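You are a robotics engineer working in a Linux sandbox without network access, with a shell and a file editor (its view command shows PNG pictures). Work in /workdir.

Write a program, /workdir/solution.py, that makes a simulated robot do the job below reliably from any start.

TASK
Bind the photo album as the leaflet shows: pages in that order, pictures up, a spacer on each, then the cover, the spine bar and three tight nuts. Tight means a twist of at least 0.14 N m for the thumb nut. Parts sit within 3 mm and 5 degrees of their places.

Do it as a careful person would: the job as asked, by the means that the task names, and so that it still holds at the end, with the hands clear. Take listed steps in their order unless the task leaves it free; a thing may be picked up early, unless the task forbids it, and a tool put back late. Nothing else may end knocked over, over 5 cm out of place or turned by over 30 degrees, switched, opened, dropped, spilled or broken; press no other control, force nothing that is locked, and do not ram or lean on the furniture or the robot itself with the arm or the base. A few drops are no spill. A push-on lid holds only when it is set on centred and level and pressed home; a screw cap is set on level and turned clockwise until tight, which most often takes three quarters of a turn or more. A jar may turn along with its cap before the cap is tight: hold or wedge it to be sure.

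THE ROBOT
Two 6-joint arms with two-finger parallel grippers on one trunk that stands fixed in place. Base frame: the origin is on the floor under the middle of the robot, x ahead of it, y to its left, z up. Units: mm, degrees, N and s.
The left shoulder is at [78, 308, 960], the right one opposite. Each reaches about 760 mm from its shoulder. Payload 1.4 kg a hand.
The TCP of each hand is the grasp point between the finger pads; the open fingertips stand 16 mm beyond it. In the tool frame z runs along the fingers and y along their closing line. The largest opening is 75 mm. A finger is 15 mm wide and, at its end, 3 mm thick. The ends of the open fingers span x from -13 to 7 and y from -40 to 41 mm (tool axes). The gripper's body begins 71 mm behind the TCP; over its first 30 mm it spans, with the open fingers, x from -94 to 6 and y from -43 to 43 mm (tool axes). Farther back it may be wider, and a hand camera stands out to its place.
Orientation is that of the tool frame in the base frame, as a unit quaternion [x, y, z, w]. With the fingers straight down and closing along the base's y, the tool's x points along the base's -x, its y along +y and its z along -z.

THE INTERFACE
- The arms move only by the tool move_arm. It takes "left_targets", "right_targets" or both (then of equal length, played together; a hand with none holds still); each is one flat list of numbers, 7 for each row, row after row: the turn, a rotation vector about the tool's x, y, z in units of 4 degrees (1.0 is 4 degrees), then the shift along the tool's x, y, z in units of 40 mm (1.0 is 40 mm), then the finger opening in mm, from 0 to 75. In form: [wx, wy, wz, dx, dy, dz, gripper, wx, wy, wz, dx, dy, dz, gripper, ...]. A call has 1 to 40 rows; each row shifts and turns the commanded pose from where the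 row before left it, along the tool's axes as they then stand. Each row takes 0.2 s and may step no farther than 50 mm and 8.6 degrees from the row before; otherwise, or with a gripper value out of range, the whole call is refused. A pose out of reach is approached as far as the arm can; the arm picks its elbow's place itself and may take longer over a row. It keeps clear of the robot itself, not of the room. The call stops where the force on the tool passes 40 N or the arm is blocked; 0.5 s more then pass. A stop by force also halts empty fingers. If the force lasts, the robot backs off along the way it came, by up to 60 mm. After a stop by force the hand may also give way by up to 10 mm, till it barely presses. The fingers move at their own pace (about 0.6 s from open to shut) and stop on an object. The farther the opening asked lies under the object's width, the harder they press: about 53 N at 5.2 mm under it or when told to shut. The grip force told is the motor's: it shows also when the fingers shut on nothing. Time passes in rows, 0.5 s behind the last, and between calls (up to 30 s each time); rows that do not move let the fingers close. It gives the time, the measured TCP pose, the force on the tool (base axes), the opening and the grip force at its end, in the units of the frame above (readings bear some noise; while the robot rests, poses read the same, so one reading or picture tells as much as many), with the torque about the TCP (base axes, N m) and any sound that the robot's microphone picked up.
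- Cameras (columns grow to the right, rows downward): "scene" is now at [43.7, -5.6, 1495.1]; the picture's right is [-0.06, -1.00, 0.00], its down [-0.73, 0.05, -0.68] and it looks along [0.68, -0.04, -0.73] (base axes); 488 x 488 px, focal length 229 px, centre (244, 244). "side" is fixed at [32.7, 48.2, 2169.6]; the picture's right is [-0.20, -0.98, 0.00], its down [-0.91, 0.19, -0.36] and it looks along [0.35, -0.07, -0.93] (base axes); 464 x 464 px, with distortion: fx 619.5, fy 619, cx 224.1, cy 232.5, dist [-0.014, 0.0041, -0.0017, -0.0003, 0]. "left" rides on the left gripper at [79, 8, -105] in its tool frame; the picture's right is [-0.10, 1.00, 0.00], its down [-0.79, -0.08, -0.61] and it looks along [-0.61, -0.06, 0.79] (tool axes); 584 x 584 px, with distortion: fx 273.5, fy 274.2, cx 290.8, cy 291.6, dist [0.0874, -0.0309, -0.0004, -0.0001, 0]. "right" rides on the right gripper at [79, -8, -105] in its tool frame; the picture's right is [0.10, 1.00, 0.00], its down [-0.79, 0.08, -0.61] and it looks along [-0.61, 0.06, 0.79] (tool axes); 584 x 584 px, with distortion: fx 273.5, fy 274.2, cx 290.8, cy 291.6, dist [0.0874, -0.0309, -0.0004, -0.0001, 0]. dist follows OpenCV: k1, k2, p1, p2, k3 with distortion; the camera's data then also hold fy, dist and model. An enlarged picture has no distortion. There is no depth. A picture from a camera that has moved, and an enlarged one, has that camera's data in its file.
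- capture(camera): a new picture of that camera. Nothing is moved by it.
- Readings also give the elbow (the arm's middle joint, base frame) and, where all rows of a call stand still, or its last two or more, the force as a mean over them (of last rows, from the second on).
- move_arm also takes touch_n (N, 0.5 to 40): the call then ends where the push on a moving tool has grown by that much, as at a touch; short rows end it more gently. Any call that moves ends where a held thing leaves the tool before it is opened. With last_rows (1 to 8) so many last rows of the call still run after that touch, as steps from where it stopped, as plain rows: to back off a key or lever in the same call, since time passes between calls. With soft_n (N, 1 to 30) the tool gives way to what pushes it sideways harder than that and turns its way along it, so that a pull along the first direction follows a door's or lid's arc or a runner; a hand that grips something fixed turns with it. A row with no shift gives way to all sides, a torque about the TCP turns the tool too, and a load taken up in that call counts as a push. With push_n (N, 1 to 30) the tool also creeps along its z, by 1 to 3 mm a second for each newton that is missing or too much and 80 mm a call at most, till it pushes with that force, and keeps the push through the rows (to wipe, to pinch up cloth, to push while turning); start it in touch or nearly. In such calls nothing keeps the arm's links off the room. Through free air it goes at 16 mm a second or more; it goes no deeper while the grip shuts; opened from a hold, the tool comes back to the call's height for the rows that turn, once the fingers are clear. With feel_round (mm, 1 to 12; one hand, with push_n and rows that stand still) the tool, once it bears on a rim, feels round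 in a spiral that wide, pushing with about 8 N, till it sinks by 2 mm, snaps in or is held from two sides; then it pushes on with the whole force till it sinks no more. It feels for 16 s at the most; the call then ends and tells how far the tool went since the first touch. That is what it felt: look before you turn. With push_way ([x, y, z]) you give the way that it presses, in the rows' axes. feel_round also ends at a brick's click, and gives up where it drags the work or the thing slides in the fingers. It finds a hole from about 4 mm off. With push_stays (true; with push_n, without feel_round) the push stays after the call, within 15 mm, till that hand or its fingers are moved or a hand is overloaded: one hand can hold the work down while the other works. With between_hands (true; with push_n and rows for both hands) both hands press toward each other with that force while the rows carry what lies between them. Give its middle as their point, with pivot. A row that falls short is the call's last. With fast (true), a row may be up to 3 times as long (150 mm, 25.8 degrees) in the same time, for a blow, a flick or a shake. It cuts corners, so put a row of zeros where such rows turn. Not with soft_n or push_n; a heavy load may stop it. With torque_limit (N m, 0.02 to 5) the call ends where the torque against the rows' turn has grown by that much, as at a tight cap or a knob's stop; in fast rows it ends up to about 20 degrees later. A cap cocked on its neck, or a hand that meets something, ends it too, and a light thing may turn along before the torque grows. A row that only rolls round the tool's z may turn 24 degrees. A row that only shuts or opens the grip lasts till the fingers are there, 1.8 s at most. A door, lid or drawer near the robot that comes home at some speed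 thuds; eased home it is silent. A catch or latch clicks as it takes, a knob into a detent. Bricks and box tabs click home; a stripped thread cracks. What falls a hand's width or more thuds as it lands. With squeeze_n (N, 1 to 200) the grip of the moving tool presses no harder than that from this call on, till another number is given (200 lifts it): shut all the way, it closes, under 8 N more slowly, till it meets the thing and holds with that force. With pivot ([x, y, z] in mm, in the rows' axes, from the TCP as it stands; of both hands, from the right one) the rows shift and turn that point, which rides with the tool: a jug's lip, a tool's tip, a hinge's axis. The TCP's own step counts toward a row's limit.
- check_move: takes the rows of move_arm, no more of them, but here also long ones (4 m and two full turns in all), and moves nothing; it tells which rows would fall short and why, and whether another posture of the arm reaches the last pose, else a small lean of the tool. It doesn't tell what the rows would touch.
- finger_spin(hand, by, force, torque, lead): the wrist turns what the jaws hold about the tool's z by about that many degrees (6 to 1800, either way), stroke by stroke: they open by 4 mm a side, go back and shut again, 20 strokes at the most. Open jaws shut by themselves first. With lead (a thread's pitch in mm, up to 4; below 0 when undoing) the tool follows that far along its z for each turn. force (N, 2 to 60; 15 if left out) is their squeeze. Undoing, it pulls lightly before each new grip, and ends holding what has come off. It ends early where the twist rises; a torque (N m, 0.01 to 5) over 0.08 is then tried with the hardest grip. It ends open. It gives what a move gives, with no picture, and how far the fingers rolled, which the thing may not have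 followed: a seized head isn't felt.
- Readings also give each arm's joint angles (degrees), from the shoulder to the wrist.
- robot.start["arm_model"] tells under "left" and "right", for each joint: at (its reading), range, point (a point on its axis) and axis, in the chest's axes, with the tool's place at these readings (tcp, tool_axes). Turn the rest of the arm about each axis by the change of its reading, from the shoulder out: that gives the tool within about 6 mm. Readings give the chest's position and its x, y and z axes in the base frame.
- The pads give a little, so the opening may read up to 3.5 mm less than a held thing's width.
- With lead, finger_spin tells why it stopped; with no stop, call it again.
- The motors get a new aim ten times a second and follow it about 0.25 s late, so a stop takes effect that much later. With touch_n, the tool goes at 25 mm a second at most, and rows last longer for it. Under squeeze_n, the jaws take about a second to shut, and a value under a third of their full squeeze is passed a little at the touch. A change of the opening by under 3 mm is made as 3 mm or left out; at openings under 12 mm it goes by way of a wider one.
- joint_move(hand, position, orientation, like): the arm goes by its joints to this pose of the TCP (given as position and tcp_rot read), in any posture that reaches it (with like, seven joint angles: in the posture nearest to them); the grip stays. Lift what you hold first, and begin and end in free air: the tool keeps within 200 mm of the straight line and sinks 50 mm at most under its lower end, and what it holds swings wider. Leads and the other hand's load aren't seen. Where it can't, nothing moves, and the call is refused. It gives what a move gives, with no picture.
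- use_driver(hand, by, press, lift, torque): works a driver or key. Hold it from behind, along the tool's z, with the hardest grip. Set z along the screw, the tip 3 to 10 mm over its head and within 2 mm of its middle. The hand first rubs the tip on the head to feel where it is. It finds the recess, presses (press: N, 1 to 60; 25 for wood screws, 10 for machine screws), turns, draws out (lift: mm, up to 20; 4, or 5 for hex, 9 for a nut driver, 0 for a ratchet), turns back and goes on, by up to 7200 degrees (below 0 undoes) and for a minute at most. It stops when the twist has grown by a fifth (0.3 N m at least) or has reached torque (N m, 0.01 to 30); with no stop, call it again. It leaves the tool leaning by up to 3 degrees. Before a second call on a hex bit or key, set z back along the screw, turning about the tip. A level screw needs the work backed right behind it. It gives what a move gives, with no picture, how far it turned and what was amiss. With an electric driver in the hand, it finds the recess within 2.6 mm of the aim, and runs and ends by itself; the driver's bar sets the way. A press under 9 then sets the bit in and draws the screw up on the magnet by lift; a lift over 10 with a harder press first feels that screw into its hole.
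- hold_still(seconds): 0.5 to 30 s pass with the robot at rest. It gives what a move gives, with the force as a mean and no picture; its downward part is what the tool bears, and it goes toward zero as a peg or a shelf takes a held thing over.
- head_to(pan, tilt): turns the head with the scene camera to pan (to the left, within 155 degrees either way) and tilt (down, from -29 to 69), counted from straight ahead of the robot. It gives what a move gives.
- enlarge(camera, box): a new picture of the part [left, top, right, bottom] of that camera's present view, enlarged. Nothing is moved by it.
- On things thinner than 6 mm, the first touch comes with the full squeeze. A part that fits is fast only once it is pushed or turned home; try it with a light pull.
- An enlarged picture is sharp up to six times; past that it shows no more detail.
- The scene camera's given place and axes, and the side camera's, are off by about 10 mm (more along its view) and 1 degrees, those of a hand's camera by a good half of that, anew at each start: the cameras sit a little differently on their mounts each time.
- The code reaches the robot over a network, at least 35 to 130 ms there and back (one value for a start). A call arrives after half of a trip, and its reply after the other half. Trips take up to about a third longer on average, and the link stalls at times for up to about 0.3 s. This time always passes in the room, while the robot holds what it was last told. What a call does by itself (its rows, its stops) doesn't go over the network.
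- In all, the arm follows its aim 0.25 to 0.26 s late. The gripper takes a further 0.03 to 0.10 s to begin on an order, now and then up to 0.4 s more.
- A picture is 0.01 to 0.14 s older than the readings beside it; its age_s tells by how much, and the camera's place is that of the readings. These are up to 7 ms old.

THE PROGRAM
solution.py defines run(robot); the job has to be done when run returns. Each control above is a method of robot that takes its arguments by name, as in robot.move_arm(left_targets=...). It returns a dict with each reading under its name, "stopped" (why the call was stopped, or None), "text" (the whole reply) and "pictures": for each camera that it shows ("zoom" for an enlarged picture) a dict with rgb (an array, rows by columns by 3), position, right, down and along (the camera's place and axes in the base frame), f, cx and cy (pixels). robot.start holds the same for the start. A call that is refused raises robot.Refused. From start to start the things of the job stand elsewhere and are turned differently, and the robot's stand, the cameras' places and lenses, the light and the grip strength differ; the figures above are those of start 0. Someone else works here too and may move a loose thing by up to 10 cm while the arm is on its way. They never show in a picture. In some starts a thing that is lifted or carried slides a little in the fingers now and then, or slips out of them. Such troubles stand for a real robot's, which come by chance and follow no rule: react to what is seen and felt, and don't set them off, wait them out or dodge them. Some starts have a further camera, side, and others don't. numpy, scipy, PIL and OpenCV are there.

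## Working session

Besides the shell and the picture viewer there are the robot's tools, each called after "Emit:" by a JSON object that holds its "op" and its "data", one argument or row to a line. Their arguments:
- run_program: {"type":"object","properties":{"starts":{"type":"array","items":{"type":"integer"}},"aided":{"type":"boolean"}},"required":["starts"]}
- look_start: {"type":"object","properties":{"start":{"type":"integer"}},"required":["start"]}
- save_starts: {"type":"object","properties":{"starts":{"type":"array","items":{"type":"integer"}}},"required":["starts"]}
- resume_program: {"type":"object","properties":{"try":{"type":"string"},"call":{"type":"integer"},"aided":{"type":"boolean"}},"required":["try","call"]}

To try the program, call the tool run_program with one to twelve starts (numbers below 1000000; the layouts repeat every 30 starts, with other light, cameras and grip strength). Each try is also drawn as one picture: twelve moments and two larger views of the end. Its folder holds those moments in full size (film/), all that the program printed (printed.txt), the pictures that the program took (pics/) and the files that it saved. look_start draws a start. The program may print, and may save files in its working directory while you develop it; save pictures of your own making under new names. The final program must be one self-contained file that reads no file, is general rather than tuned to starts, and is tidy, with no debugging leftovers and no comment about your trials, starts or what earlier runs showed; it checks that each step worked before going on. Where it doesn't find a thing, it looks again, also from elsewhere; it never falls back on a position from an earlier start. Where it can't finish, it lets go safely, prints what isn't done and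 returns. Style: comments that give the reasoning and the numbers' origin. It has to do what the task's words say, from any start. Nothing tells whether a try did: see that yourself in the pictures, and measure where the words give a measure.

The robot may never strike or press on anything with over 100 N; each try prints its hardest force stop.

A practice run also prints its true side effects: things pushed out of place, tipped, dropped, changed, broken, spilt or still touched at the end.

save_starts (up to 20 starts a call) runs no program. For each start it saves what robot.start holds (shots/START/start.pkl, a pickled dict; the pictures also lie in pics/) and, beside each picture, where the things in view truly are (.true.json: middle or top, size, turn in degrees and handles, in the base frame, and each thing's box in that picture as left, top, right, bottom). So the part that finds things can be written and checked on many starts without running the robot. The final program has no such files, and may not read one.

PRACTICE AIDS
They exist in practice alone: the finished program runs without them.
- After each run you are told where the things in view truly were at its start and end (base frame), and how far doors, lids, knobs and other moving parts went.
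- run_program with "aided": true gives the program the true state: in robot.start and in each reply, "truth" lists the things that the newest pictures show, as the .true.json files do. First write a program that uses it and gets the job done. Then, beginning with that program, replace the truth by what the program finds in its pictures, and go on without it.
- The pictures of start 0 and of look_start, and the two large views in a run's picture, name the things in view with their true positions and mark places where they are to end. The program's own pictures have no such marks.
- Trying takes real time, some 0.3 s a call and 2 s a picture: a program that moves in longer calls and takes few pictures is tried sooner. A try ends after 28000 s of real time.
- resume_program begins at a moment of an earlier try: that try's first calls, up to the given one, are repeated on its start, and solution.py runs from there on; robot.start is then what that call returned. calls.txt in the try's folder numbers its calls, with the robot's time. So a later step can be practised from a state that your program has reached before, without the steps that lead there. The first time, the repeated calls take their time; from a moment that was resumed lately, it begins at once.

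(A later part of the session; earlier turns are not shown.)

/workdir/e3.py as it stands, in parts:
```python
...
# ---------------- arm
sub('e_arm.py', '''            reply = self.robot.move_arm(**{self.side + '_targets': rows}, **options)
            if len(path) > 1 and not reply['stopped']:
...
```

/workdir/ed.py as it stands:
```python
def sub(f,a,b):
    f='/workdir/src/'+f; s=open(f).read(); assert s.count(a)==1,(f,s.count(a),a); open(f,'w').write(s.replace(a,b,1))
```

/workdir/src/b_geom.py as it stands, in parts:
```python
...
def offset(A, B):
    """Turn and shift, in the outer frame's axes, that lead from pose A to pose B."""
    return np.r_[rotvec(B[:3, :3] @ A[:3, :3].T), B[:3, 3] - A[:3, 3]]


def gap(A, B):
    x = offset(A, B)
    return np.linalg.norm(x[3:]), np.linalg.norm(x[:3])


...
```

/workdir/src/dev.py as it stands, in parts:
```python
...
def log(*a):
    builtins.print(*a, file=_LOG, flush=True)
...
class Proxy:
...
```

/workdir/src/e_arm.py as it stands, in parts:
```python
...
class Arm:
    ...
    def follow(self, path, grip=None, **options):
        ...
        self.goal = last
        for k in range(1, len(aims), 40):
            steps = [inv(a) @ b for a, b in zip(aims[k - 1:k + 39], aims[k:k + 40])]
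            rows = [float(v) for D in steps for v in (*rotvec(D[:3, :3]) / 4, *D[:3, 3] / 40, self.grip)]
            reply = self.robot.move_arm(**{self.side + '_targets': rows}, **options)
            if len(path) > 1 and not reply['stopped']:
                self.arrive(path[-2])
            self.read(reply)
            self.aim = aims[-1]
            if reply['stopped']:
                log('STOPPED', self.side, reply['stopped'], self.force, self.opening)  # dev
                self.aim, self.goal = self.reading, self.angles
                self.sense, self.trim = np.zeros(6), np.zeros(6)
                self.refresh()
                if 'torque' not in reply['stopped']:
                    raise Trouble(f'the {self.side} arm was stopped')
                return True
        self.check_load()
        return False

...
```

```bash
cd /workdir; cat src/i_nuts.py; cat src/j_run.py
```

```text
# ---------------------------------------------------------------- the nuts
# No hand can stand upright over the posts, so it leans and goes round the nut, stroke by stroke.

def nut_grip(lean, roll=0, pad=(-1, 0, 12)):
    """The hand's pose on a nut, with the point `pad` between the fingers in the middle of its head."""
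    return shift(z=10) @ leaning(lean) @ turn(z=roll) @ inv(shift(*pad))


# At this lean the fingers' far edge is upright and clears the other nuts; their tips stay 4 mm over the bar.
SCREWING = nut_grip(40, pad=(-0.5, 0, 13))
# With the camera on top, the fingertips reach under the album's fore-edge; a roll spares the wrist.
CARRYING = [SCREWING, nut_grip(20), nut_grip(0), nut_grip(0, 180), nut_grip(20, 180), nut_grip(30, 180),
            *(nut_grip(lean, roll, (3, 0, 14)) for lean in (30, 37) for roll in (180, 165, 195, 150, 210)),
            *(shift(z=1) @ nut_grip(lean, roll, (3, 0, 14)) for lean in (25, 30, 35) for roll in (30, -30))]
ASTRIDE = 30.0      # the opening that leaves 5 mm on either side of a nut
PITCH = 1.0         # a nut meets the thread 4 mm under the post's tip and is home six turns later
# The knurl makes the torque ripple, so a stroke ends when the nut has only about 70 % of the limit.
TWIST = 0.3         # N m: 0.14 with half as much again to spare; the full grip slips at about 0.4
STEADY = 70.0       # degrees; over so short a stroke the arm is nowhere stretched


class Reach(NamedTuple):
    """A way for a hand to a nut that stands on a level face."""
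    merit: float
    arm: Arm = None
    grip: np.ndarray = None
    angle: float = 0.0               # the hand's heading
    approach: np.ndarray = None      # from the nut to where the hand begins its straight way
    posture: np.ndarray = None       # the joint angles there


def best_reach(bench, arms, nut, place, grips):
    """The plainest way to a nut at a place that keeps within the arm's limits and off other things."""
    best = Reach(-99.0)
    rooms = {arm: bench.surroundings(arm, but=[nut]) for arm in arms}
    for grip, arm in itertools.product(grips, arms):
        hands = {angle: shift(*place) @ turn(z=angle) @ grip for angle in range(-165, 181, 15)}
        postures = {angle: arm.posture(hand) for angle, hand in hands.items()}
        for angle, q in sorted(postures.items(), key=lambda item: -arm.ease(item[1])):
            for approach in (45 * UP, rot((0, 0, angle)) @ (-45, 0, 10)):
                if min(arm.ease(q), AMPLE) <= best.merit:
                    break
                path = arm.trace([shift(*approach * s) @ hands[angle] for s in (0, 0.2, 0.45, 0.7, 1)], q)
                merit = path and min(AMPLE, *(min(arm.ease(q), 2 * rooms[arm](q, ASTRIDE) + 5) for q in path))
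                if path and merit > best.merit:
                    best = Reach(merit, arm, grip, angle, approach, path[-1])
        if best.merit >= AMPLE:
            break
    return best


def by_the_jig(nut):
    x, y, _ = nut.T[:3, 3]
    return -175 < x < 60 and abs(y) < 135


def see_nut(bench, arm, nut, spread, loose=False):
    """Measures a nut at the fingers in an enlarged picture; if the jig hides it, the last measurement stands."""
    eye = (arm.hand @ arm.mount)[:3, 3]
    if nut.T[2, 3] < 0 and hidden(nut.middle[None], eye, bench.things(but=[nut]), np.zeros((0, 4)))[0]:
        return

    def seen(margin):
        view = bench.look(arm, nut.middle, margin)
        return bench.locate([view], [nut], spread, rounds=2, wider=16 * spread if loose else None) > 0.4

    # Edges are sought within 70 pixels, which are 6 mm in the close picture and 17 mm in the wide one.
    found = (seen(25) or (seen(70) and seen(25))) if loose else seen(18)
    if not found:
        raise Trouble('a nut is not where it should be')


def go_before(bench, nut, reach, opening):
    """Brings a hand to where its straight way to a nut begins, and measures the nut from there."""
    arm = reach.arm
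    arm.grip = opening
    bench.travel(arm, reach.posture)
    if by_the_jig(nut):
        bench.fix(arm, bench.look(arm, JIG.skin()))
    # The nut's heading means nothing, so it is counted as the hand's.
    nut.T = shift(*nut.T[:3, 3]) @ turn(z=reach.angle)
    see_nut(bench, arm, nut, doubt((0.3, 0.3, 0.01), (4, 4, 2)), loose=True)


def raking(side, x, y):
    """The hand on its side and wide open, with the corner of its lower fingertip just over the table.

    That finger's straight edge faces one of the jig's legs, toward which y counts; it lies just flat
    enough to pass under the pages' tabs, as a flatter one would bring the wrist too low."""
    return shift(x, side * y, TABLE + 4) @ leaning(58) @ turn(z=90 * side) @ shift(-6.7, 40.8 * side, -13.2)


def roll_out(bench, nut):
    """Brings a nut out from deep under the album, where no finger gets behind it or round it.

    A finger pushes it aside to one of the jig's legs and rolls it along that, stroke by stroke."""
    deepest, leg = -93.0, 72.8 - nut.width      # the finger's x at the jig's block, and its y at a nut by the leg
    best = Reach(-99.0)
    for arm, side in itertools.product(bench.arms, (1, -1)):
        room, beside = bench.surroundings(arm, but=[nut]), side * nut.T[1, 3] - 13
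        corners = (-160, beside), (-125, beside), (deepest - 3, beside), (deepest - 3, leg), (-165, leg)
        way = [raking(side, x, y) for x, y in corners]
        q = arm.posture(way[0])
        path = arm.margin(q) > 0 and arm.trace(way, q)
        merit = path and min(AMPLE, *(min(arm.ease(q), 2 * room(q, 75) + 5) for q in path))
        if path: log('rake', nut.T[:3, 3], arm.side, round(merit, 1), side, [round(arm.ease(q)) for q in path], [round(room(q, 75)) for q in path])  # dev
        if path and merit > best.merit:
            best, toward = Reach(merit, arm, posture=q), side
    if best.merit < -3:
        raise Trouble('a nut is out of reach')
    arm, rake = best.arm, functools.partial(raking, toward)
    go_before(bench, nut, best, 75.0)
    x, y = nut.T[:2, 3] * (1, toward)
    while x > -143:
        past = min(deepest - x, 16)
        arm.line(rake(x + past - 12, y - 13), step=8)
        arm.home_in(rake(x + past, y - 13), within=1.5, tries=3)
        # Aimed 5 mm too far, the finger presses with 1 or 2 N; the nut rolls half as far as it is drawn back.
        arm.line(rake(x + past, leg + 5), rake(x - past, leg + 5), rake(x - past, leg - 4), step=4)
        x, y = x - 0.8 * past, leg + nut.width / 2
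    arm.line(rake(-165, leg - 4), step=8)
    nut.T = shift(-146, toward * 69, TABLE)      # it has rolled round the leg's end
    see_nut(bench, arm, nut, doubt(0.01, (3, 3, 1)), loose=True)
    bench.park(arm)


def pick_nut(bench, nut, reach):
    arm = reach.arm
    go_before(bench, nut, reach, ASTRIDE)
    grasp(arm, nut, reach.grip, reach.approach, 20)
    arm.take(nut)
    arm.line(shift(z=4) @ arm.hand, shift(*reach.approach) @ arm.hand, step=8)
    bench.locate([bench.look(arm, nut.middle, margin=18)], [nut], doubt((1, 1, 0.01), 3), rounds=2)
    log('nut lifted', arm.opening, inv(nut.in_hand)[:3, 3])  # dev


def relay(bench, nut, takers):
    """Puts a nut down where each of these arms can take it with the grip for screwing."""
    reach = best_reach(bench, bench.arms, nut, nut.T[:3, 3], CARRYING)
    if reach.merit < 0 and -140 < nut.T[0, 3] < -80 and abs(nut.T[1, 3]) < 70:
        roll_out(bench, nut)
        reach = best_reach(bench, bench.arms, nut, nut.T[:3, 3], CARRYING)
    if reach.merit < -3:
        raise Trouble('a nut is out of reach')
    others = np.array([other.middle for other in bench.loose_nuts if other is not nut]).reshape(-1, 3)
    places = [np.array([x, y, TABLE]) for x in range(-290, -189, 25) for y in range(-125, 176, 25)]
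    middle = apply(reach.arm.base, (330, 0, 0))[:2]      # both arms reach best straight before the robot
    best, goal = Reach(-99.0), None
    for place in sorted(places, key=lambda place: np.linalg.norm(place[:2] - middle)):
        if best.merit < AMPLE and (np.linalg.norm(others - place, axis=1) > 55).all():
            down = best_reach(bench, [reach.arm], nut, place, [reach.grip])
            merit = min(down.merit + 4 * (reach.grip is not SCREWING), AMPLE)
            for arm in takers:
                merit = merit if merit <= best.merit else min(merit, best_reach(bench, [arm], nut, place, [SCREWING]).merit)
            if merit > best.merit:
                best, goal = down._replace(merit=merit), place
    log('relay', nut.T[:3, 3], reach.arm.side, round(reach.merit, 1), reach.angle, [reach.grip is g for g in CARRYING].index(True), reach.approach, '->', goal, round(best.merit, 1), best.angle)  # dev
    if best.merit < -3:
        raise Trouble('there is no place to put a nut down')
    pick_nut(bench, nut, reach)
    arm, down = reach.arm, shift(*goal) @ turn(z=best.angle) @ inv(nut.in_hand)
    bench.travel(arm, shift(*best.approach) @ down)
    # The aim lies 2 mm deep, which on this soft arm is no more than a touch.
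    arm.line(shift(z=5) @ down, shift(z=-2) @ down, step=6)
    arm.open(ASTRIDE)
    nut.T = shift(*goal)
    arm.line(shift(*best.approach) @ arm.hand, step=8)
    bench.park(arm)
    spread = doubt(0.01, (3, 3, 0.1))
    if bench.locate([bench.look(points=nut.middle, margin=35)], [nut], spread, rounds=2, wider=9 * spread) < 0.35:
        raise Trouble('a nut is not where it was put')


def clear_nuts(bench):
    """Finds the nuts, and moves those that stand by the jig out of the way of the hand and the pages."""
    seek_nuts(bench)
    for nut in filter(by_the_jig, bench.loose_nuts):
        relay(bench, nut, bench.arms)


def fetch_nut(bench, arm):
    """Picks up the loose nut that an arm reaches best; one that it reaches badly is first brought nearer."""
    reach, nut = max(((best_reach(bench, [arm], nut, nut.T[:3, 3], [SCREWING]), nut) for nut in bench.loose_nuts),
                     key=lambda item: item[0].merit)
    log('fetch nut', arm.side, nut.T[:3, 3], round(reach.merit, 1), reach.angle)  # dev
    if reach.merit < 5:
        relay(bench, nut, [arm])
        reach = best_reach(bench, [arm], nut, nut.T[:3, 3], [SCREWING])
    pick_nut(bench, nut, reach)


def best_sweep(bench, post, nut, span):
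    """The arm that reaches farthest round this post, and the first and last heading of its strokes, at most `span` apart.

    They lie in the middle of its range, where it is least stretched and steadiest."""
    sweeps = []
    for arm in bench.arms:
        room = bench.surroundings(arm, but=[nut])

        def fits(angle):
            low, high = (arm.posture(shift(*post + z * UP) @ turn(z=angle) @ SCREWING) for z in (bench.height, TIP + 10))
            return min(arm.ease(low), arm.ease(high)) > 5 and room(low, ASTRIDE) > 0

        for good, angles in itertools.groupby(range(130, -131, -5), fits):
            sweeps += [(arm, list(angles))] if good else []
    log('sweeps', [(a.side, s[0], s[-1]) for a, s in sweeps])  # dev
    arm, angles = max(sweeps, key=lambda sweep: len(sweep[1]), default=(None, []))
    if len(angles) < 6:
        raise Trouble('no arm reaches over a post')
    spare = max(angles[0] - angles[-1] - span, 0) / 2
    return arm, angles[0] - spare, angles[-1] + spare


def fix_on_posts(bench, arm):
    """Tells the hand's place by the posts' ends; from half way through a sweep its camera sees all three."""
    view = bench.look(arm, np.vstack([POSTS + 35 * UP, POSTS + 60 * UP]), margin=15)
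    marks = list(bench.marks.values())
    # Bare ends have so few edges that they also fit 2 mm off; the spine bar gives a first hold on them.
    bare = all(mark.shape is POST_END for mark in marks)
    if bare and bench.fix(arm, view, marks + bench.stack[-1:], 0.5, doubt(0.25, 1.7)):
        bench.fix(arm, view, marks)
    elif not bench.fix(arm, view, marks, slack=doubt(0.15, 1.5)):
        raise Trouble(f'the {arm.side} camera does not make out the posts')


def put_on(bench, arm, post, angle):
    """Sets the held nut on a post, where it sinks by 4 mm before the threads meet."""
    nut = arm.held

    def over(height, ahead=0.0, twist=0.0):
        return shift(*post + (TIP + height) * UP) @ turn(z=angle) @ shift(x=ahead) @ turn(z=twist) @ inv(nut.in_hand)

    def measure_nut(loose=False):
        fix_on_posts(bench, arm)
        see_nut(bench, arm, nut, doubt((1, 1, 0.01), 1.5), loose)
        log('  nut at', rot((0, 0, -angle)) @ (nut.T[:3, 3] - post), rotvec(rot((0, 0, -angle)) @ nut.T[:3, :3]))  # dev

    bench.travel(arm, over(22))
    measure_nut(loose=True)
    # The fingers centre the nut crosswise; what is in doubt is its place along the camera's view.
    for ahead in (0, 0, 1, -1, 2, -2):
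        for height in (12, 7):
            arm.rebase()
            arm.line(over(height, ahead), step=20)
        measure_nut()
        for height in (2.5, -5):
            arm.rebase()
            arm.line(over(height, ahead), step=20)
        log('peck', ahead, rot((0, 0, -angle)) @ (nut.T[:3, 3] - post), arm.force)  # dev
        # A twist back and forth under a light push lets the nut slide down the chamfer.
        arm.line(over(-7, ahead, 7), over(-8, ahead), step=20)
        measure_nut()
        if nut.T[2, 3] < TIP - 2.5 and np.linalg.norm(nut.T[:2, 3] - post[:2]) < 2.5:
            return
        arm.line(shift(z=14) @ arm.hand, step=7)
    raise Trouble('a nut does not go on its post')


def come_to(bench, arm, nut, angle):
    """Brings the open fingers down round a nut that is on its post."""
    arm.grip, nut.T = ASTRIDE, shift(*nut.T[:3, 3]) @ turn(z=angle)
    bench.travel(arm, shift(z=30) @ nut.T @ SCREWING)
    fix_on_posts(bench, arm)
    see_nut(bench, arm, nut, doubt(0.01, (1, 1, 2)))
    arm.line(nut.T @ SCREWING, step=8)
    truth(bench, arm, nut)  # dev


def go_round(arm, base, angle, **options):
    """Carries the hand to a heading, round the upright axis of a nut whose base is at this point."""
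    grip = inv(arm.held.in_hand) if arm.held else SCREWING
    start = heading(arm.hand @ inv(grip))
    angles = np.linspace(start, angle, int(abs(angle - start) / 7.8) + 2)[1:]
    return arm.line(*(shift(*base) @ turn(z=a) @ grip for a in angles), step=40, spin=7.9, **options)


def take_hold(bench, arm, nut, first, last, bias, look):
    """Swings the open fingers back to the first heading and grips the nut on its post anew; tells how often they missed.

    A stretched arm answers small corrections by chance, but ends the same swing at the same spot
    each time. So what it misses by is added to `bias`, and after a wide miss it swings again."""
    for attempt in range(6):
        if attempt:
            go_round(arm, nut.T[:3, 3] + bias, last)
        go_round(arm, nut.T[:3, 3] + bias, first)
        nut.T = shift(*nut.T[:3, 3]) @ turn(z=first)
        if look or attempt > 1:
            see_nut(bench, arm, nut, doubt(0.01, (1, 1, 1.5)))
        miss = offset(arm.hand, nut.T @ SCREWING)[3:]
        log('  miss', miss, 'bias', bias)  # dev
        bias += np.clip(0.8 * miss, -4, 4)
        if abs(miss).max() < 1.8 + 0.3 * attempt:
            # The pads slip at about 0.007 N m for each newton: gently while the nut should run free, then firmly.
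            arm.shut(20 if nut.turns < 5.2 else 200)
            log('  shut', offset(arm.hand, nut.T @ SCREWING)[3:], arm.opening)  # dev
            if arm.grips(nut) and offset(nut.T @ SCREWING, arm.hand)[5] < 3:
                arm.take(nut)
                return attempt
            log('  MISGRIP', arm.opening)  # dev
            arm.open(ASTRIDE)
    raise Trouble('a nut cannot be gripped on its post')


def screw_down(bench, arm, nut, first, last):
    """Turns a nut clockwise, stroke by stroke, until it has twice withstood the twist and is seen to be home."""
    stops, bias = 0, np.zeros(3)
    for stroke in range(int(10 * 360 / min(first - last, STEADY))):
        misses = 0 if arm.held else take_hold(bench, arm, nut, first, last, bias, look=stroke % 4 == 1)
        base, begin = nut.T[:3, 3].copy(), heading(nut.T)
        # After more turns than the thread has, the pads are slipping under the limit, so it is lowered.
        limit = TWIST if nut.turns < 7.7 else 0.8 * TWIST
        # The hand bears down a little, so that the thread takes and the album isn't lifted.
        stops = stops + 1 if go_round(arm, base - 2 * UP, last, torque_limit=limit) else 0
        turns = (begin - heading(nut.T)) / 360
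        nut.turns += turns
        log('stroke', stroke, 'stops', stops, 'turned', round(turns * 360), round(nut.turns, 2), base, arm.force, arm.torque, arm.opening, arm.reply[arm.side + '_grip_force'])  # dev
        arm.open(ASTRIDE)
        nut.T = shift(*base - turns * PITCH * UP)
        if stops: truth(bench, arm, nut)  # dev
        if misses > 1 and first - last > STEADY + 10:
            first, last = first - 8, last + 6
        if stops >= 2:
            go_round(arm, nut.T[:3, 3] + bias, (first + last) / 2)
            fix_on_posts(bench, arm)
            see_nut(bench, arm, nut, doubt(0.01, 1.5))
            log('  nut at', nut.T[:3, 3])  # dev
            if nut.T[2, 3] < bench.height + 0.5:
                return
    raise Trouble('a nut does not get tight')


def look_at_post(bench, k):
    """After a mishap: notes whether a nut is on the post with the number k; the loose ones have to be sought anew."""
    nut = bench.mounted.pop(k, None) or Part('nut', NUT, None)
    bench.parts = [part for part in bench.parts if part not in bench.loose_nuts]
    bench.marks[k] = Part('post', POST_END, shift(*POSTS[k] + bench.height * UP))
    nut.T = shift(*POSTS[k] + (bench.height + max(5 - nut.turns * PITCH, -1)) * UP)
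    if bench.locate([bench.look(points=nut.middle, margin=30)], [nut], doubt(0.01, (0.7, 0.7, 2)), rounds=2) > SEEN:
        bench.parts.append(nut)
        bench.mounted[k] = nut
        del bench.marks[k]


def fasten(bench, k, again):
    """Screws a nut tight on the post with the number k, or tightens the one there; tells the degrees it was turned."""
    log('=== NUT', k, 'clock', bench.left.reply['clock'], 'call', _CALLS[0])  # dev
    if again:
        look_at_post(bench, k)
    post, nut = POSTS[k], bench.mounted.get(k)
    arm, first, last = best_sweep(bench, post, nut, STEADY if nut else 2 * STEADY)
    middle = (first + last) / 2
    log('fasten', k, arm.side, first, last)  # dev
    if nut:
        come_to(bench, arm, nut, middle)
    else:
        if not bench.loose_nuts:
            seek_nuts(bench)
        fetch_nut(bench, arm)
        put_on(bench, arm, post, middle)
        nut = bench.mounted[k] = arm.held
    bench.marks.pop(k, None)
    before = nut.turns
    screw_down(bench, arm, nut, first, last)
    # A tight nut has pressed the stack together by about 1 mm.
    bench.marks[k], nut.T = nut, shift(*post + (bench.height - 1) * UP)
    arm.line(shift(z=30) @ arm.hand, step=8)
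    bench.park(arm)
    return 360 * (nut.turns - before)

# ---------------------------------------------------------------- the job

def back_off(bench, arm):
    """Draws a hand out from among the things: a load straight up, and empty fingers the way they came."""
    if not arm.held:
        arm.open(max(arm.opening, 26 if arm.opening < 10 else ASTRIDE))
    clearance, way = bench.surroundings(arm), UP if arm.held else -arm.hand[:3, 2]
    for _ in range(8):
        farther = shift(*20 * way) @ arm.hand
        if clearance(arm.goal) > 20 or arm.margin(arm.solve(farther)) < 1:
            break
        arm.line(farther, step=8)


def lay_down(bench, arm):
    """Lays what a hand holds on a free part of the table, as flat as the arm allows."""
    part, clearance = arm.held, bench.surroundings(arm)
    grip = inv(part.in_hand)
    level_axis = unit(np.cross(UP, grip[:3, 2]))
    for tilt, x, y, angle in itertools.product((0, 25, 45), (-240, -290, -190), range(-150, 301, 75), range(-180, 180, 30)):
        T = turn(z=angle) @ turn(*tilt * level_axis)
        T = shift(x, y) @ shift(*-apply(T, part.shape.skin()).mean(0) * (1, 1, 0)) @ T
        lowest = apply(T, np.vstack([part.shape.skin(), apply(grip, (4, 0, 16))]))[:, 2].min()
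        hand = shift(z=TABLE + 4 - lowest) @ T @ grip
        q = arm.posture(hand)
        if arm.margin(q) > 3 and clearance(q) > 0 and arm.trace([shift(z=40) @ hand], q):
            bench.travel(arm, arm.solve(shift(z=40) @ hand, q))
            arm.line(shift(z=-4) @ hand, step=8)
            break
    arm.open(arm.opening + 10)
    back_off(bench, arm)


def withdraw(bench, keep=()):
    """After a mishap: draws the hands clear and parks them; a hand with a part of a shape to keep only backs off."""
    for arm in sorted(bench.arms, key=lambda arm: arm.held is not None):
        if arm.held in bench.mounted.values():
            arm.held = None
        if abs(arm.goal - arm.parked).max() > 1 or arm.held:
            back_off(bench, arm)
        if arm.held and arm.held.shape not in keep:
            lay_down(bench, arm)
        if not arm.held:
            bench.park(arm)


def persist(bench, step):
    """Does step(again); after a mishap the hands draw back and it is taken up again, four times at most."""
    for attempt in range(5):
        try:
            if attempt:
                # A strip gets a new grip at every other try; a sheet could not be taken off the table again.
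                withdraw(bench, keep=(PAGE, COVER, *STRIPS) if attempt % 2 else (PAGE, COVER))
            return step(attempt > 0)
        except Trouble as trouble:
            log('TROUBLE', traceback.format_exc())  # dev
            dump('trouble', bench.look())  # dev
            if attempt == 4:
                raise
            print(f'Trying again: {trouble}.')


def bind(bench, to_do):
    """Does the job, and strikes from the list what is done."""
    order = survey(bench)
    to_do[:1] = [f'{part.name} ({k + 1} of {len(order)} parts)' for k, part in enumerate(order)]
    for arm in bench.arms:
        persist(bench, lambda again: calibrate(bench, arm))
    checkpoint('ready', bench, order)  # dev
    try:
        persist(bench, lambda again: clear_nuts(bench))
    except Trouble as trouble:
        print(f'Going on, though {trouble}.')
        withdraw(bench)
    checkpoint('p0', bench, order)  # dev
    for part in order:
        log('=== PART', len(bench.stack), part.name, 'clock', bench.left.reply['clock'], 'call', _CALLS[0])  # dev
        persist(bench, functools.partial(stack, bench, part))
        checkpoint('p%d' % len(bench.stack), bench, order)  # dev
        to_do.pop(0)
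    bench.fixtures['tabs'] = Part('tabs', TABS, np.eye(4))
    bench.marks = {k: Part('post', POST_END, shift(*post + bench.height * UP)) for k, post in enumerate(POSTS)}
    # The outer nuts come first, so that the bar lies level.
    steps = [functools.partial(fasten, bench, k) for k in (0, 2, 1)]
    for step in steps:
        persist(bench, step)
        checkpoint('n%d' % (5 - len(to_do)), bench, order)  # dev
        to_do.pop(0)
    # Each nut that is turned takes load off the others, so all are gone over until none gives way.
    # On a tight nut, two strokes turn the soft wrist and the pads by up to 50 degrees.
    for _ in range(4):
        if max([persist(bench, step) for step in steps]) < 55:
            break
    else:
        raise Trouble('the nuts keep giving way')
    verify(bench)  # dev
    dump('end', bench.look(points=JIG.skin(), margin=30), [p.thing for p in bench.mounted.values()])  # dev


def run(robot):
    bench = Bench(robot)
    to_do = ['all parts', 'the right nut', 'the left nut', 'the middle nut', 'the last check of the nuts']
    try:
        bind(bench, to_do)
        print('The album is bound.')
    except (Trouble, robot.Refused) as trouble:
        print(f'Giving up, as {trouble}. Not done: {", ".join(to_do)}.')
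        if bench.fixtures:
            with contextlib.suppress(Trouble, robot.Refused):
                withdraw(bench)
```

```bash
cd /workdir; cat src/f_bench.py src/dev.py src/x8.py src/x2.py; cat build.py
```

```text
# ---------------------------------------------------------------- the bench

SEEN = 0.3      # a fit to a thing that is there finds more than this share of its edges, and chance less


class Camera:
    def __init__(self, robot, name):
        self.robot, self.name = robot, name
        self.lens = View(robot.start['pictures'][name], np.eye(4))

    def view(self, T, points=None, margin=15.0):
        """A new picture from the pose T; with points, enlarged to show them and `margin` mm around."""
        if points is None:
            return View(self.robot.capture(camera=self.name)['pictures'][self.name], T)
        size, points = self.lens.size, apply(inv(T), np.atleast_2d(points))
        pad = (margin * self.lens.f[0] / np.linalg.norm(points, axis=1))[:, None]
        u = self.lens.px(points)
        low, high = np.clip((u - pad).min(0), 0, size), np.clip((u + pad).max(0), 0, size)
        half = max((high - low).max() / 2, size / 14)
        middle = np.clip((low + high) / 2, half, size - half)
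        box = [float(v) for v in (*(middle - half), *(middle + half))]
        return View(self.robot.enlarge(camera=self.name, box=box)['pictures']['zoom'], T)


class Bench:
    """The robot and all that it knows of the things before it."""

    def __init__(self, robot):
        self.robot = robot
        self.left, self.right = self.arms = Arm(robot, 'left'), Arm(robot, 'right')
        self.cameras = {name: Camera(robot, name) for name in ('scene', 'left', 'right')}
        self.head = np.eye(4)      # the scene camera's pose; the head keeps still between surveys
        self.fixtures = {}         # what stays where it is, by name
        self.parts = []            # what is to be moved
        self.stack = []            # the parts that are on the posts, from the bottom up
        self.mounted = {}          # the nuts that are on the posts, by the post's number
        self.marks = {}            # each post's bare end or tight nut, by which a hand's camera tells where it is

    def other(self, arm):
        return self.right if arm is self.left else self.left

    @property
    def height(self):
        """The top of the stack at the posts."""
        return sum(part.thickness for part in self.stack)

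    @property
    def loose_nuts(self):
        return [part for part in self.parts if part.shape is NUT and part not in self.mounted.values()]

    def things(self, but=()):
        return [part.thing for part in (*self.fixtures.values(), *self.parts) if part not in but]

    # ---- looking

    def look(self, arm=None, points=None, margin=15.0):
        """A view of an arm's camera, or of the scene camera, that knows what may be in its way."""
        if arm:
            arm.refresh()
            view = self.cameras[arm.side].view(arm.hand @ arm.mount, points, margin)
        else:
            view = self.cameras['scene'].view(self.head, points, margin)
        view.screens = self.things()
        view.balls = np.vstack([one.balls(seen_by_own=one is arm) for one in self.arms])
        return view

    def fix(self, arm, view, marks=(), trust=1.0, slack=0.0, guesses=0):
        """Learns where the hand truly is from its camera's view of the jig, or of marks; tells whether it could."""
        hand, spread, marks = arm.hand, arm.doubt() + slack, marks or [self.fixtures['jig']]
        view.screens = self.things(but=marks)
        rounds = 1 + (spread[3, 3] > 2) + (spread[0, 0] > 1)
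        # The jig's frame has double edges, so it half fits some 30 mm off as well: the best of all guesses counts.
        starts = np.zeros(6), *np.random.default_rng(0).multivariate_normal(np.zeros(6), spread, guesses)
        fits = [align([view], [mark.thing for mark in marks], hand[:3, 3], spread, rounds, guess) for guess in starts]
        fit = max(fits, key=lambda fit: fit.quality)
        log('  fix', arm.side, round(fit.quality, 2), offset(hand, inv(fit.move) @ hand), np.diag(fit.spread) ** .5)  # dev
        dump('fix', view, [(m.shape, fit.move @ m.T) for m in marks])  # dev
        if fit.quality > 0.4:
            arm.learn(inv(fit.move) @ hand, fit.spread / trust ** 2)
            carry([view], arm.hand @ inv(hand))
        view.screens = self.things()
        return fit.quality > 0.4

    def locate(self, views, parts, spread, centre=None, rounds=1, wider=None):
        """Corrects the poses of parts, as one rigid body, if the views show them; gives the fit's quality.

        A loose part may have slid or been shifted: unless it fits well, it is sought with a wider doubt too."""
        for view in views:
            view.screens = self.things(but=parts)
        things = [part.thing for part in parts]
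        centre = np.mean([part.middle for part in parts], 0) if centre is None else centre
        fit = align(views, things, centre, spread, rounds)
        if wider is not None and fit.quality < 0.65:
            farther = align(views, things, centre, wider, rounds + 2)
            if farther.quality > fit.quality + 0.1: log('  FARTHER', fit.quality, farther.quality)  # dev
            fit = farther if farther.quality > fit.quality + 0.1 else fit
        log('  locate', parts[0].name, np.array(fit.qualities), offset(shift(*centre), fit.move @ shift(*centre)), np.diag(fit.spread) ** .5)  # dev
        for view in views: dump('loc', view, [(p.shape, fit.move @ p.T) for p in parts])  # dev
        if fit.quality > SEEN:
            for part in parts:
                part.T = fit.move @ part.T
            for arm in self.arms:
                if arm.held in parts:
                    arm.take(arm.held)
        return fit.quality

    # ---- moving

    def surroundings(self, arm, but=()):
        """Gives a function that tells how far the arm, at given joint angles, keeps from everything."""
        boxes = [(inv(T), spans) for shape, T in self.things([arm.held, *but]) for spans in shape.boxes]
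        frames, spans = map(np.array, zip(*boxes))
        other = self.other(arm).balls()
        load = apply(arm.held.in_hand, arm.held.shape.skin()) if arm.held not in (None, *but) else np.zeros((0, 3))

        def clearance(q, opening=None):
            balls = np.vstack([arm.balls(q, opening), np.c_[apply(arm.links(q)[0], load), np.ones(len(load))]])
            P = balls[:, :3] @ frames[:, :3, :3].transpose(0, 2, 1) + frames[:, None, :3, 3]
            outside = np.maximum(spans[:, None, :, 0] - P, P - spans[:, None, :, 1])
            to_boxes = np.linalg.norm(np.maximum(outside, 0), axis=2) + np.minimum(outside.max(2), 0)
            to_arm = cdist(other[:, :3], balls[:, :3]) - other[:, 3:] - 10
            return (np.minimum(to_boxes.min(0), to_arm.min(0)) - balls[:, 3]).min()

        return clearance

    def route(self, arm, goal):
        """A short path of joint angles to a goal; but for its ends it keeps 25 mm from everything, or else 9."""
        clearance = self.surroundings(arm)
        ends = [(q, clearance(q)) for q in (arm.goal, goal)]

        def distance(a, b):      # roughly how far any point of the hand travels, in mm
            return np.linalg.norm((a - b) * (9, 9, 7, 4, 4, 2.5))

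        def spare(q, wanted):
            return clearance(q) - min(wanted, *(c - 1 + 0.004 * wanted * distance(q, end) for end, c in ends))

        @functools.cache
        def free(a, b, wanted):
            a, b, s = np.array(a), np.array(b), 0.0
            while s < 1:
                room = spare(a + s * (b - a), wanted)
                if room < 0:
                    return False
                s += max(room, 8) / max(distance(a, b), 1)
            return True

        random = np.random.default_rng(0)
        low, high = arm.chain.low + 4, arm.chain.high - 4
        # Among close things an end is best left or reached from above.
        rise, descent = (arm.trace([shift(-15, 0, 80) @ arm.links(q)[0]], q) or [] for q, _ in ends)
        paths = []
        for head, tail in itertools.product(([arm.goal], [arm.goal, *rise]), ([goal], [*descent, goal])):
            paths.append(head + tail)
            for _ in range(400):
                shares = np.sort(random.uniform(size=random.integers(1, 3)))
                vias = [head[-1] + s * (tail[0] - head[-1]) + random.normal(size=6) * random.uniform(3, 30) for s in shares]
                paths.append([*head, *np.clip(vias, low, high), *tail])
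        paths.sort(key=lambda path: sum(map(distance, path, path[1:])))
        for wanted, path in itertools.product((25, 9), paths):
            # The last leg fails most often, so it is tried first.
            if all(free(tuple(b), tuple(a), wanted) for a, b in reversed(list(itertools.pairwise(path)))):
                return path[1:]
        raise Trouble(f'the {arm.side} arm finds no free way')

    def travel(self, arm, goal):
        """Brings the hand round all things to a pose, or the arm to given joint angles."""
        goal = arm.posture(goal) if np.ndim(goal) == 2 else np.asarray(goal, float)
        if arm.margin(goal) < 0:
            raise Trouble(f'the {arm.side} arm cannot reach far enough')
        arm.follow(self.route(arm, goal))

    def park(self, arm):
        """Takes an arm out of the scene camera's view of the table."""
        if abs(arm.goal - arm.parked).max() > 1:
            self.travel(arm, arm.parked)


import builtins, pickle, io, time, traceback, base64, os
np.set_printoptions(precision=2, suppress=True, linewidth=200)
_SEEN = {}; _LOG = open("log.txt", "w"); _N = [0]; _CALLS = [0]; _DUMP = [1]; _T0 = time.time()
def log(*a):
    builtins.print(*a, file=_LOG, flush=True)
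def dump(tag, view, things=()):
    _N[0] += 1
    log('    #', _N[0], tag)
    if _DUMP[0]:
        d = dict(rgb=cv2.imencode('.jpg', view.rgb, [cv2.IMWRITE_JPEG_QUALITY, 97, cv2.IMWRITE_JPEG_SAMPLING_FACTOR, cv2.IMWRITE_JPEG_SAMPLING_FACTOR_444])[1], f=view.f, c=view.c, dist=view.dist, T=view.T, balls=view.balls, screens=view.screens, things=list(things), tag=tag)
        open('d%03d.pkl' % _N[0], 'wb').write(freeze(d))
class Proxy:
    def __init__(s, robot): s.r = robot; s.start = robot.start; s.Refused = robot.Refused
    def __getattr__(s, name):
        def call(**kw):
            _CALLS[0] += 1
            s.last = getattr(s.r, name)(**kw)
            odd = [l for l in s.last.get('text', '').splitlines() if not l.startswith(('clock', 'left_', 'right_', 'chest', 'head ', 'truth', 'Picture'))]
            odd = [l for l in odd if not any(w in l for w in ('times;', 'taken', 'joints allow'))]
            odd = [l for l in odd if _SEEN.setdefault(l[:12], [0]).append(0) or len(_SEEN[l[:12]]) < 4 or 'ound' in l or 'thud' in l or 'click' in l]
            if odd: log('TEXT', _CALLS[0], name, [l[:200] for l in odd])
            return s.last
        return call
def freeze(obj):
    names = {id(v): k for k, v in globals().items() if isinstance(v, (Shape, type)) and getattr(v, '__module__', None) == Shape.__module__}
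    class P(pickle.Pickler):
        def persistent_id(s, o):
            if isinstance(o, Proxy): return 'robot'
            if isinstance(o, Camera): return 'camera ' + o.name
            return names.get(id(o))
    b = io.BytesIO(); P(b).dump(obj); return b.getvalue()
def thaw(data, robot=None):
    class U(pickle.Unpickler):
        def persistent_load(s, k):
            if k == 'robot': return robot
            if k.startswith('camera '): return None
            return globals()[k]
    return U(io.BytesIO(data)).load()
def checkpoint(tag, *state):
    log('CHECKPOINT', tag, 'call', _CALLS[0], 'real', round(time.time() - _T0))
    b = state[0]
    for a in b.arms: a.reply = {k: v for k, v in a.reply.items() if k not in ('pictures', 'truth')}
    lenses = {n: (c.lens.f, c.lens.c, c.lens.dist, c.lens.size) for n, c in b.cameras.items()}
    open('cp_%s.pkl' % tag, 'wb').write(freeze((_CALLS[0], lenses, state)))
def restore(robot):
    _CALLS[0], lenses, state = thaw(base64.b64decode(RESUME), robot)
    b = state[0]
    for n, (f, c, dist, size) in lenses.items():
        cam = Camera.__new__(Camera); cam.robot, cam.name = robot, n
        cam.lens = View(dict(rgb=np.zeros((size, size, 3), np.uint8), f=f[0], fy=f[1], cx=c[0] + .5, cy=c[1] + .5, dist=dist), np.eye(4))
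        b.cameras[n] = cam
    return state
def truth(bench, arm, nut):
    if 'truth' in bench.robot.start:
        bench.look(arm, nut.middle, margin=12)
        log('  TRUTH', [(t['centre'], t['yaw'], t['tilt']) for t in bench.robot.last.get('truth', []) if 'nut' in t['name']])
def verify(bench):
    if 'truth' not in bench.robot.start: return
    for k in (1, 0, 2):
        nut = bench.mounted[k]; arm, first, last = best_sweep(bench, POSTS[k], nut, 50)
        log('=== VERIFY', k)
        come_to(bench, arm, nut, (first + last) / 2)
        for F, limit in ((20, 5), (20, 5), (30, 5), (40, 5)):
            t, nut.turns = nut.turns, 0
            take_hold(bench, arm, nut, first, last, np.array([0, -0.5, -1.2]), False); arm.shut(F); nut.turns = t
            base, begin, t0 = nut.T[:3, 3].copy(), heading(nut.T), arm.torque
            stopped = go_round(arm, base - 2 * UP, last, torque_limit=limit)
            log('verify', F, limit, stopped, round(begin - heading(nut.T)), arm.reply[arm.side + '_grip_force'], t0, arm.torque, arm.force)
            arm.open(ASTRIDE); nut.T = shift(*base); truth(bench, arm, nut)
        nut.T = shift(*POSTS[k] + (bench.height - 1) * UP)
        arm.line(shift(z=30) @ arm.hand, step=8); bench.park(arm)
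def stack(*a): raise KeyError('enough')
def persist(bench, step): step(False)
def withdraw(*a): pass
_run = run
def run(robot):
    robot = Proxy(robot)
    try:
        _run(robot); log('DONE', 'call', _CALLS[0], 'real', round(time.time() - _T0))
    except Exception:
        log('CRASH', traceback.format_exc()); builtins.print('CRASH')
_run = run
def run(robot):
    robot = Proxy(robot)
    try:
        _run(robot); log('DONE', 'call', _CALLS[0], 'real', round(time.time() - _T0))
    except Exception:
        log('CRASH', traceback.format_exc()); builtins.print('CRASH')
#!/usr/bin/env python
"""build.py [x_main.py [checkpoint.pkl]] -> solution.py ; build.py final"""
import sys, glob, base64, re
src = ''.join(open(f).read() for f in sorted(glob.glob('/workdir/src/[a-j]_*.py')))
a = sys.argv[1:]
if a[:1] == ['final']:
    src = ''.join(l for l in src.splitlines(True) if not l.rstrip().endswith('# dev')).rstrip() + '\n'
else:
    src += open('/workdir/src/dev.py').read()
    if len(a) > 1: src += 'RESUME = %r\n' % base64.b64encode(open(a[1], 'rb').read())
    src += open('/workdir/src/' + a[0]).read()
compile(src, 'solution.py', 'exec')
open('/workdir/solution.py', 'w').write(src)
```

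```bash
cd /workdir; python - <<'E'
from ed import sub
sub('e_arm.py',"""            self.aim = aims[-1]
            if reply['stopped']:
                log('STOPPED', self.side, reply['stopped'], self.force, self.opening)  # dev
""","""            self.aim = aims[-1]
            if max(np.divide(gap(self.aim, self.reading), (14, 3))) > 1: log('ASTRAY', self.side, _CALLS[0], offset(self.aim, self.reading), self.q, self.goal)  # dev
            if reply['stopped']:
                log('STOPPED', self.side, _CALLS[0], reply['stopped'], self.force, self.opening, self.q, 'path', np.array(path), reply['text'][:900])  # dev
""")
E
cat > src/x11.py <<'E'
_stack = stack
def stack(bench, part, again):
    if bench.stack or _CALLS[0] > 260: raise KeyError('enough')
    _stack(bench, part, again)
_run = run
def run(robot):
    robot = Proxy(robot)
    try:
        _run(robot); log('DONE', 'call', _CALLS[0], 'real', round(time.time() - _T0))
    except Exception:
        log('CRASH', traceback.format_exc()); builtins.print('CRASH')
E
python build.py x11.py; ls runs | grep -E "start0*(15|45|75|105|225)$"; cat runs/048_start225/printed.txt; sed -n 1,110p runs/048_start225/calls.txt | cut -c1-150
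```

```text
030_start45
034_start75
038_start75
039_start75
042_start105
048_start225
Trying again: the right arm was stopped.
Trying again: the left arm was stopped.
Trying again: the left hand has missed the nut.
Trying again: the left hand has missed the nut.
Going on, though the left hand has missed the nut.
Trying again: the left hand has missed the page.
Trying again: the left hand has missed the page.
Trying again: the left hand has missed the page.
Trying again: the left hand has missed the page.
Giving up, as the left hand has missed the page. Not done: page (1 of 14 parts), spacer (2 of 14 parts), page (3 of 14 parts), spacer (4 of 14 parts), page (5 of 14 parts), spacer (6 of 14 parts), page (7 of 14 parts), spacer (8 of 14 parts), page (9 of 14 parts), spacer (10 of 14 parts), page (11 of 14 parts), spacer (12 of 14 parts), cover (13 of 14 parts), spine bar (14 of 14 parts), the right nut, the left nut, the middle nut, the last check of the nuts.
1 3.0 s move_arm
2 3.9 s move_arm
3 5.0 s head_to
4 5.1 s capture
5 5.1 s enlarge
6 5.2 s enlarge
7 5.2 s enlarge
8 7.3 s enlarge
9 8.9 s move_arm
10 9.7 s move_arm
11 9.7 s enlarge
12 9.8 s enlarge
13 9.8 s enlarge
14 9.8 s enlarge
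15 9.9 s enlarge
16 10.4 s enlarge
17 11.1 s enlarge
18 12.0 s enlarge
19 13.1 s enlarge
20 18.5 s move_arm
21 19.5 s hold_still
22 19.6 s enlarge
23 20.7 s hold_still
24 20.8 s capture
25 24.1 s hold_still
26 24.1 s enlarge
27 25.9 s move_arm
28 26.9 s hold_still
29 27.0 s enlarge
30 28.7 s move_arm
31 29.8 s hold_still
32 29.8 s enlarge
33 35.8 s move_arm
34 40.6 s move_arm
35 41.6 s hold_still
36 41.7 s enlarge
37 42.8 s hold_still
38 42.9 s capture
39 46.5 s hold_still
40 46.5 s enlarge
41 48.1 s move_arm
42 49.1 s hold_still
43 49.2 s enlarge
44 51.1 s move_arm
45 52.2 s hold_still
46 52.2 s enlarge
47 59.4 s move_arm
48 59.4 s enlarge
49 59.5 s enlarge
50 59.5 s enlarge
51 59.6 s enlarge
52 59.6 s enlarge
53 60.6 s enlarge
54 60.7 s enlarge
55 60.8 s enlarge
56 67.0 s move_arm
57 68.0 s hold_still
58 68.0 s capture
59 69.1 s enlarge
60 69.1 s enlarge
61 69.2 s enlarge
62 69.2 s enlarge
63 69.3 s enlarge
64 70.3 s enlarge
65 78.7 s move_arm
66 85.6 s move_arm
67 86.6 s hold_still
68 86.7 s capture
69 87.7 s enlarge
70 87.7 s enlarge
71 87.8 s enlarge
72 87.8 s enlarge
73 87.9 s enlarge
74 88.8 s enlarge
75 96.9 s move_arm
76 102.1 s move_arm
77 103.2 s hold_still
78 103.2 s capture
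79 105.2 s hold_still
80 105.2 s enlarge
81 111.7 s move_arm
82 140.7 s move_arm
83 141.8 s hold_still
84 141.8 s enlarge
85 142.9 s move_arm
86 143.7 s move_arm
87 144.4 s move_arm
88 145.2 s move_arm
89 145.9 s move_arm
90 146.7 s move_arm
91 148.0 s move_arm
92 148.7 s move_arm
93 150.5 s move_arm
94 151.6 s hold_still
95 152.3 s move_arm
96 153.4 s move_arm
97 154.6 s move_arm
98 155.8 s move_arm
99 156.7 s move_arm
100 157.8 s move_arm
101 158.8 s move_arm
102 159.7 s move_arm
103 166.2 s move_arm
104 166.2 s enlarge
105 166.3 s enlarge
106 166.3 s enlarge
107 166.4 s enlarge
108 166.4 s enlarge
109 167.3 s enlarge
110 167.3 s enlarge
```

Emit:
{"op": "run_program", "data": {
  "starts": [225,45,105]
}}

```text
start 225: the program ran to its end; ended at 238 s after 159 calls; force stops 0; side effects: none; picture: runs/049_start225/film.png
truly, at the start (base frame, mm): purple album page middle [470.0, -295.0, 824.0], turned 90.0 degrees; spacer strip middle [480.0, 123.0, 756.0], turned -90.0 degrees; blue album page middle [470.0, -397.0, 824.0], turned 90.0 degrees; spacer strip middle [480.0, 167.0, 756.0], turned -90.0 degrees; green album page middle [470.0, -227.0, 824.0], turned 90.0 degrees; spacer strip middle [480.0, 211.0, 756.0], turned -90.0 degrees; yellow album page middle [470.0, -363.0, 824.0], turned 90.0 degrees; spacer strip middle [480.0, 255.0, 756.0], turned -90.0 degrees; orange album page middle [470.0, -431.0, 824.0], turned 90.0 degrees; spacer strip middle [480.0, 299.0, 756.0], turned -90.0 degrees; red album page middle [470.0, -261.0, 824.0], turned 90.0 degrees; spacer strip middle [480.0, 343.0, 756.0], turned -90.0 degrees; album front cover middle [470.0, -330.0, 818.0], turned 90.0 degrees; spine bar middle [480.0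, 387.0, 758.0], turned -90.0 degrees; thumb nut middle [348.0, 301.0, 747.0], turned 97.0 degrees; thumb nut middle [583.0, 0.0, 747.0], turned 143.0 degrees
truly, at the end (base frame, mm): purple album page middle [479.0, -39.0, 782.0], turned 180.0 degrees; spacer strip middle [480.0, 123.0, 756.0], turned -90.0 degrees; blue album page middle [470.0, -397.0, 824.0], turned 90.0 degrees; spacer strip middle [480.0, 167.0, 756.0], turned -90.0 degrees; green album page middle [470.0, -227.0, 824.0], turned 90.0 degrees; spacer strip middle [480.0, 211.0, 756.0], turned -90.0 degrees; yellow album page middle [470.0, -363.0, 824.0], turned 90.0 degrees; spacer strip middle [480.0, 255.0, 756.0], turned -90.0 degrees; orange album page middle [470.0, -431.0, 824.0], turned 90.0 degrees; spacer strip middle [480.0, 299.0, 756.0], turned -90.0 degrees; red album page middle [470.0, -261.0, 824.0], turned 90.0 degrees; spacer strip middle [480.0, 343.0, 756.0], turned -90.0 degrees; album front cover middle [470.0, -330.0, 818.0], turned 90.0 degrees; spine bar middle [480.0, 387.0, 758.0], turned -90.0 degrees; thumb nut middle [348.0, 301.0, 747.0], turned 97.0 degrees; thumb nut middle [328.0, -14.0, 747.0], turned -179.0 degrees
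CRASH

start 45: the program ran to its end; ended at 242 s after 148 calls; force stops 0; side effects: none; picture: runs/049_start45/film.png
truly, at the start (base frame, mm): purple album page middle [470.0, -295.0, 824.0], turned 90.0 degrees; spacer strip middle [480.0, 123.0, 756.0], turned -90.0 degrees; blue album page middle [470.0, -397.0, 824.0], turned 90.0 degrees; spacer strip middle [480.0, 167.0, 756.0], turned -90.0 degrees; green album page middle [470.0, -227.0, 824.0], turned 90.0 degrees; spacer strip middle [480.0, 211.0, 756.0], turned -90.0 degrees; yellow album page middle [470.0, -363.0, 824.0], turned 90.0 degrees; spacer strip middle [480.0, 255.0, 756.0], turned -90.0 degrees; orange album page middle [470.0, -431.0, 824.0], turned 90.0 degrees; spacer strip middle [480.0, 299.0, 756.0], turned -90.0 degrees; red album page middle [470.0, -261.0, 824.0], turned 90.0 degrees; spacer strip middle [480.0, 343.0, 756.0], turned -90.0 degrees; album front cover middle [470.0, -330.0, 818.0], turned 90.0 degrees; spine bar middle [480.0, 387.0, 758.0], turned -90.0 degrees; thumb nut middle [348.0, 301.0, 747.0], turned 97.0 degrees; thumb nut middle [583.0, 0.0, 747.0], turned 143.0 degrees
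truly, at the end (base frame, mm): purple album page middle [478.0, -39.0, 782.0], turned -180.0 degrees; spacer strip middle [480.0, 123.0, 756.0], turned -90.0 degrees; blue album page middle [470.0, -397.0, 824.0], turned 90.0 degrees; spacer strip middle [480.0, 167.0, 756.0], turned -90.0 degrees; green album page middle [470.0, -227.0, 824.0], turned 90.0 degrees; spacer strip middle [480.0, 211.0, 756.0], turned -90.0 degrees; yellow album page middle [470.0, -363.0, 824.0], turned 90.0 degrees; spacer strip middle [480.0, 255.0, 756.0], turned -90.0 degrees; orange album page middle [470.0, -431.0, 824.0], turned 90.0 degrees; spacer strip middle [480.0, 299.0, 756.0], turned -90.0 degrees; red album page middle [470.0, -261.0, 824.0], turned 90.0 degrees; spacer strip middle [480.0, 343.0, 756.0], turned -90.0 degrees; album front cover middle [470.0, -330.0, 818.0], turned 90.0 degrees; spine bar middle [480.0, 387.0, 758.0], turned -90.0 degrees; thumb nut middle [348.0, 301.0, 747.0], turned 97.0 degrees; thumb nut middle [328.0, -15.0, 747.0], turned 178.0 degrees
CRASH

start 105: the program ran to its end; ended at 346 s after 215 calls; force stops 0; side effects: none; picture: runs/049_start105/film.png
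truly, at the start (base frame, mm): purple album page middle [470.0, -295.0, 824.0], turned 90.0 degrees; spacer strip middle [480.0, 123.0, 756.0], turned -90.0 degrees; blue album page middle [470.0, -397.0, 824.0], turned 90.0 degrees; spacer strip middle [480.0, 167.0, 756.0], turned -90.0 degrees; green album page middle [470.0, -227.0, 824.0], turned 90.0 degrees; spacer strip middle [480.0, 211.0, 756.0], turned -90.0 degrees; yellow album page middle [470.0, -363.0, 824.0], turned 90.0 degrees; spacer strip middle [480.0, 255.0, 756.0], turned -90.0 degrees; orange album page middle [470.0, -431.0, 824.0], turned 90.0 degrees; spacer strip middle [480.0, 299.0, 756.0], turned -90.0 degrees; red album page middle [470.0, -261.0, 824.0], turned 90.0 degrees; spacer strip middle [480.0, 343.0, 756.0], turned -90.0 degrees; album front cover middle [470.0, -330.0, 818.0], turned 90.0 degrees; spine bar middle [480.0, 387.0, 758.0], turned -90.0 degrees; thumb nut middle [348.0, 301.0, 747.0], turned 97.0 degrees; thumb nut middle [583.0, 0.0, 747.0], turned 143.0 degrees
truly, at the end (base frame, mm): purple album page middle [478.0, -38.0, 782.0], turned 180.0 degrees; spacer strip middle [480.0, 123.0, 756.0], turned -90.0 degrees; blue album page middle [470.0, -397.0, 824.0], turned 90.0 degrees; spacer strip middle [480.0, 167.0, 756.0], turned -90.0 degrees; green album page middle [470.0, -227.0, 824.0], turned 90.0 degrees; spacer strip middle [480.0, 211.0, 756.0], turned -90.0 degrees; yellow album page middle [470.0, -363.0, 824.0], turned 90.0 degrees; spacer strip middle [480.0, 255.0, 756.0], turned -90.0 degrees; orange album page middle [470.0, -431.0, 824.0], turned 90.0 degrees; spacer strip middle [480.0, 299.0, 756.0], turned -90.0 degrees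; red album page middle [470.0, -261.0, 824.0], turned 90.0 degrees; spacer strip middle [480.0, 343.0, 756.0], turned -90.0 degrees; album front cover middle [470.0, -330.0, 818.0], turned 90.0 degrees; spine bar middle [480.0, 387.0, 758.0], turned -90.0 degrees; thumb nut middle [348.0, 301.0, 747.0], turned 97.0 degrees; thumb nut middle [328.0, 9.0, 747.0], turned 152.0 degrees
Trying again: the right hand has missed the nut.
CRASH
```

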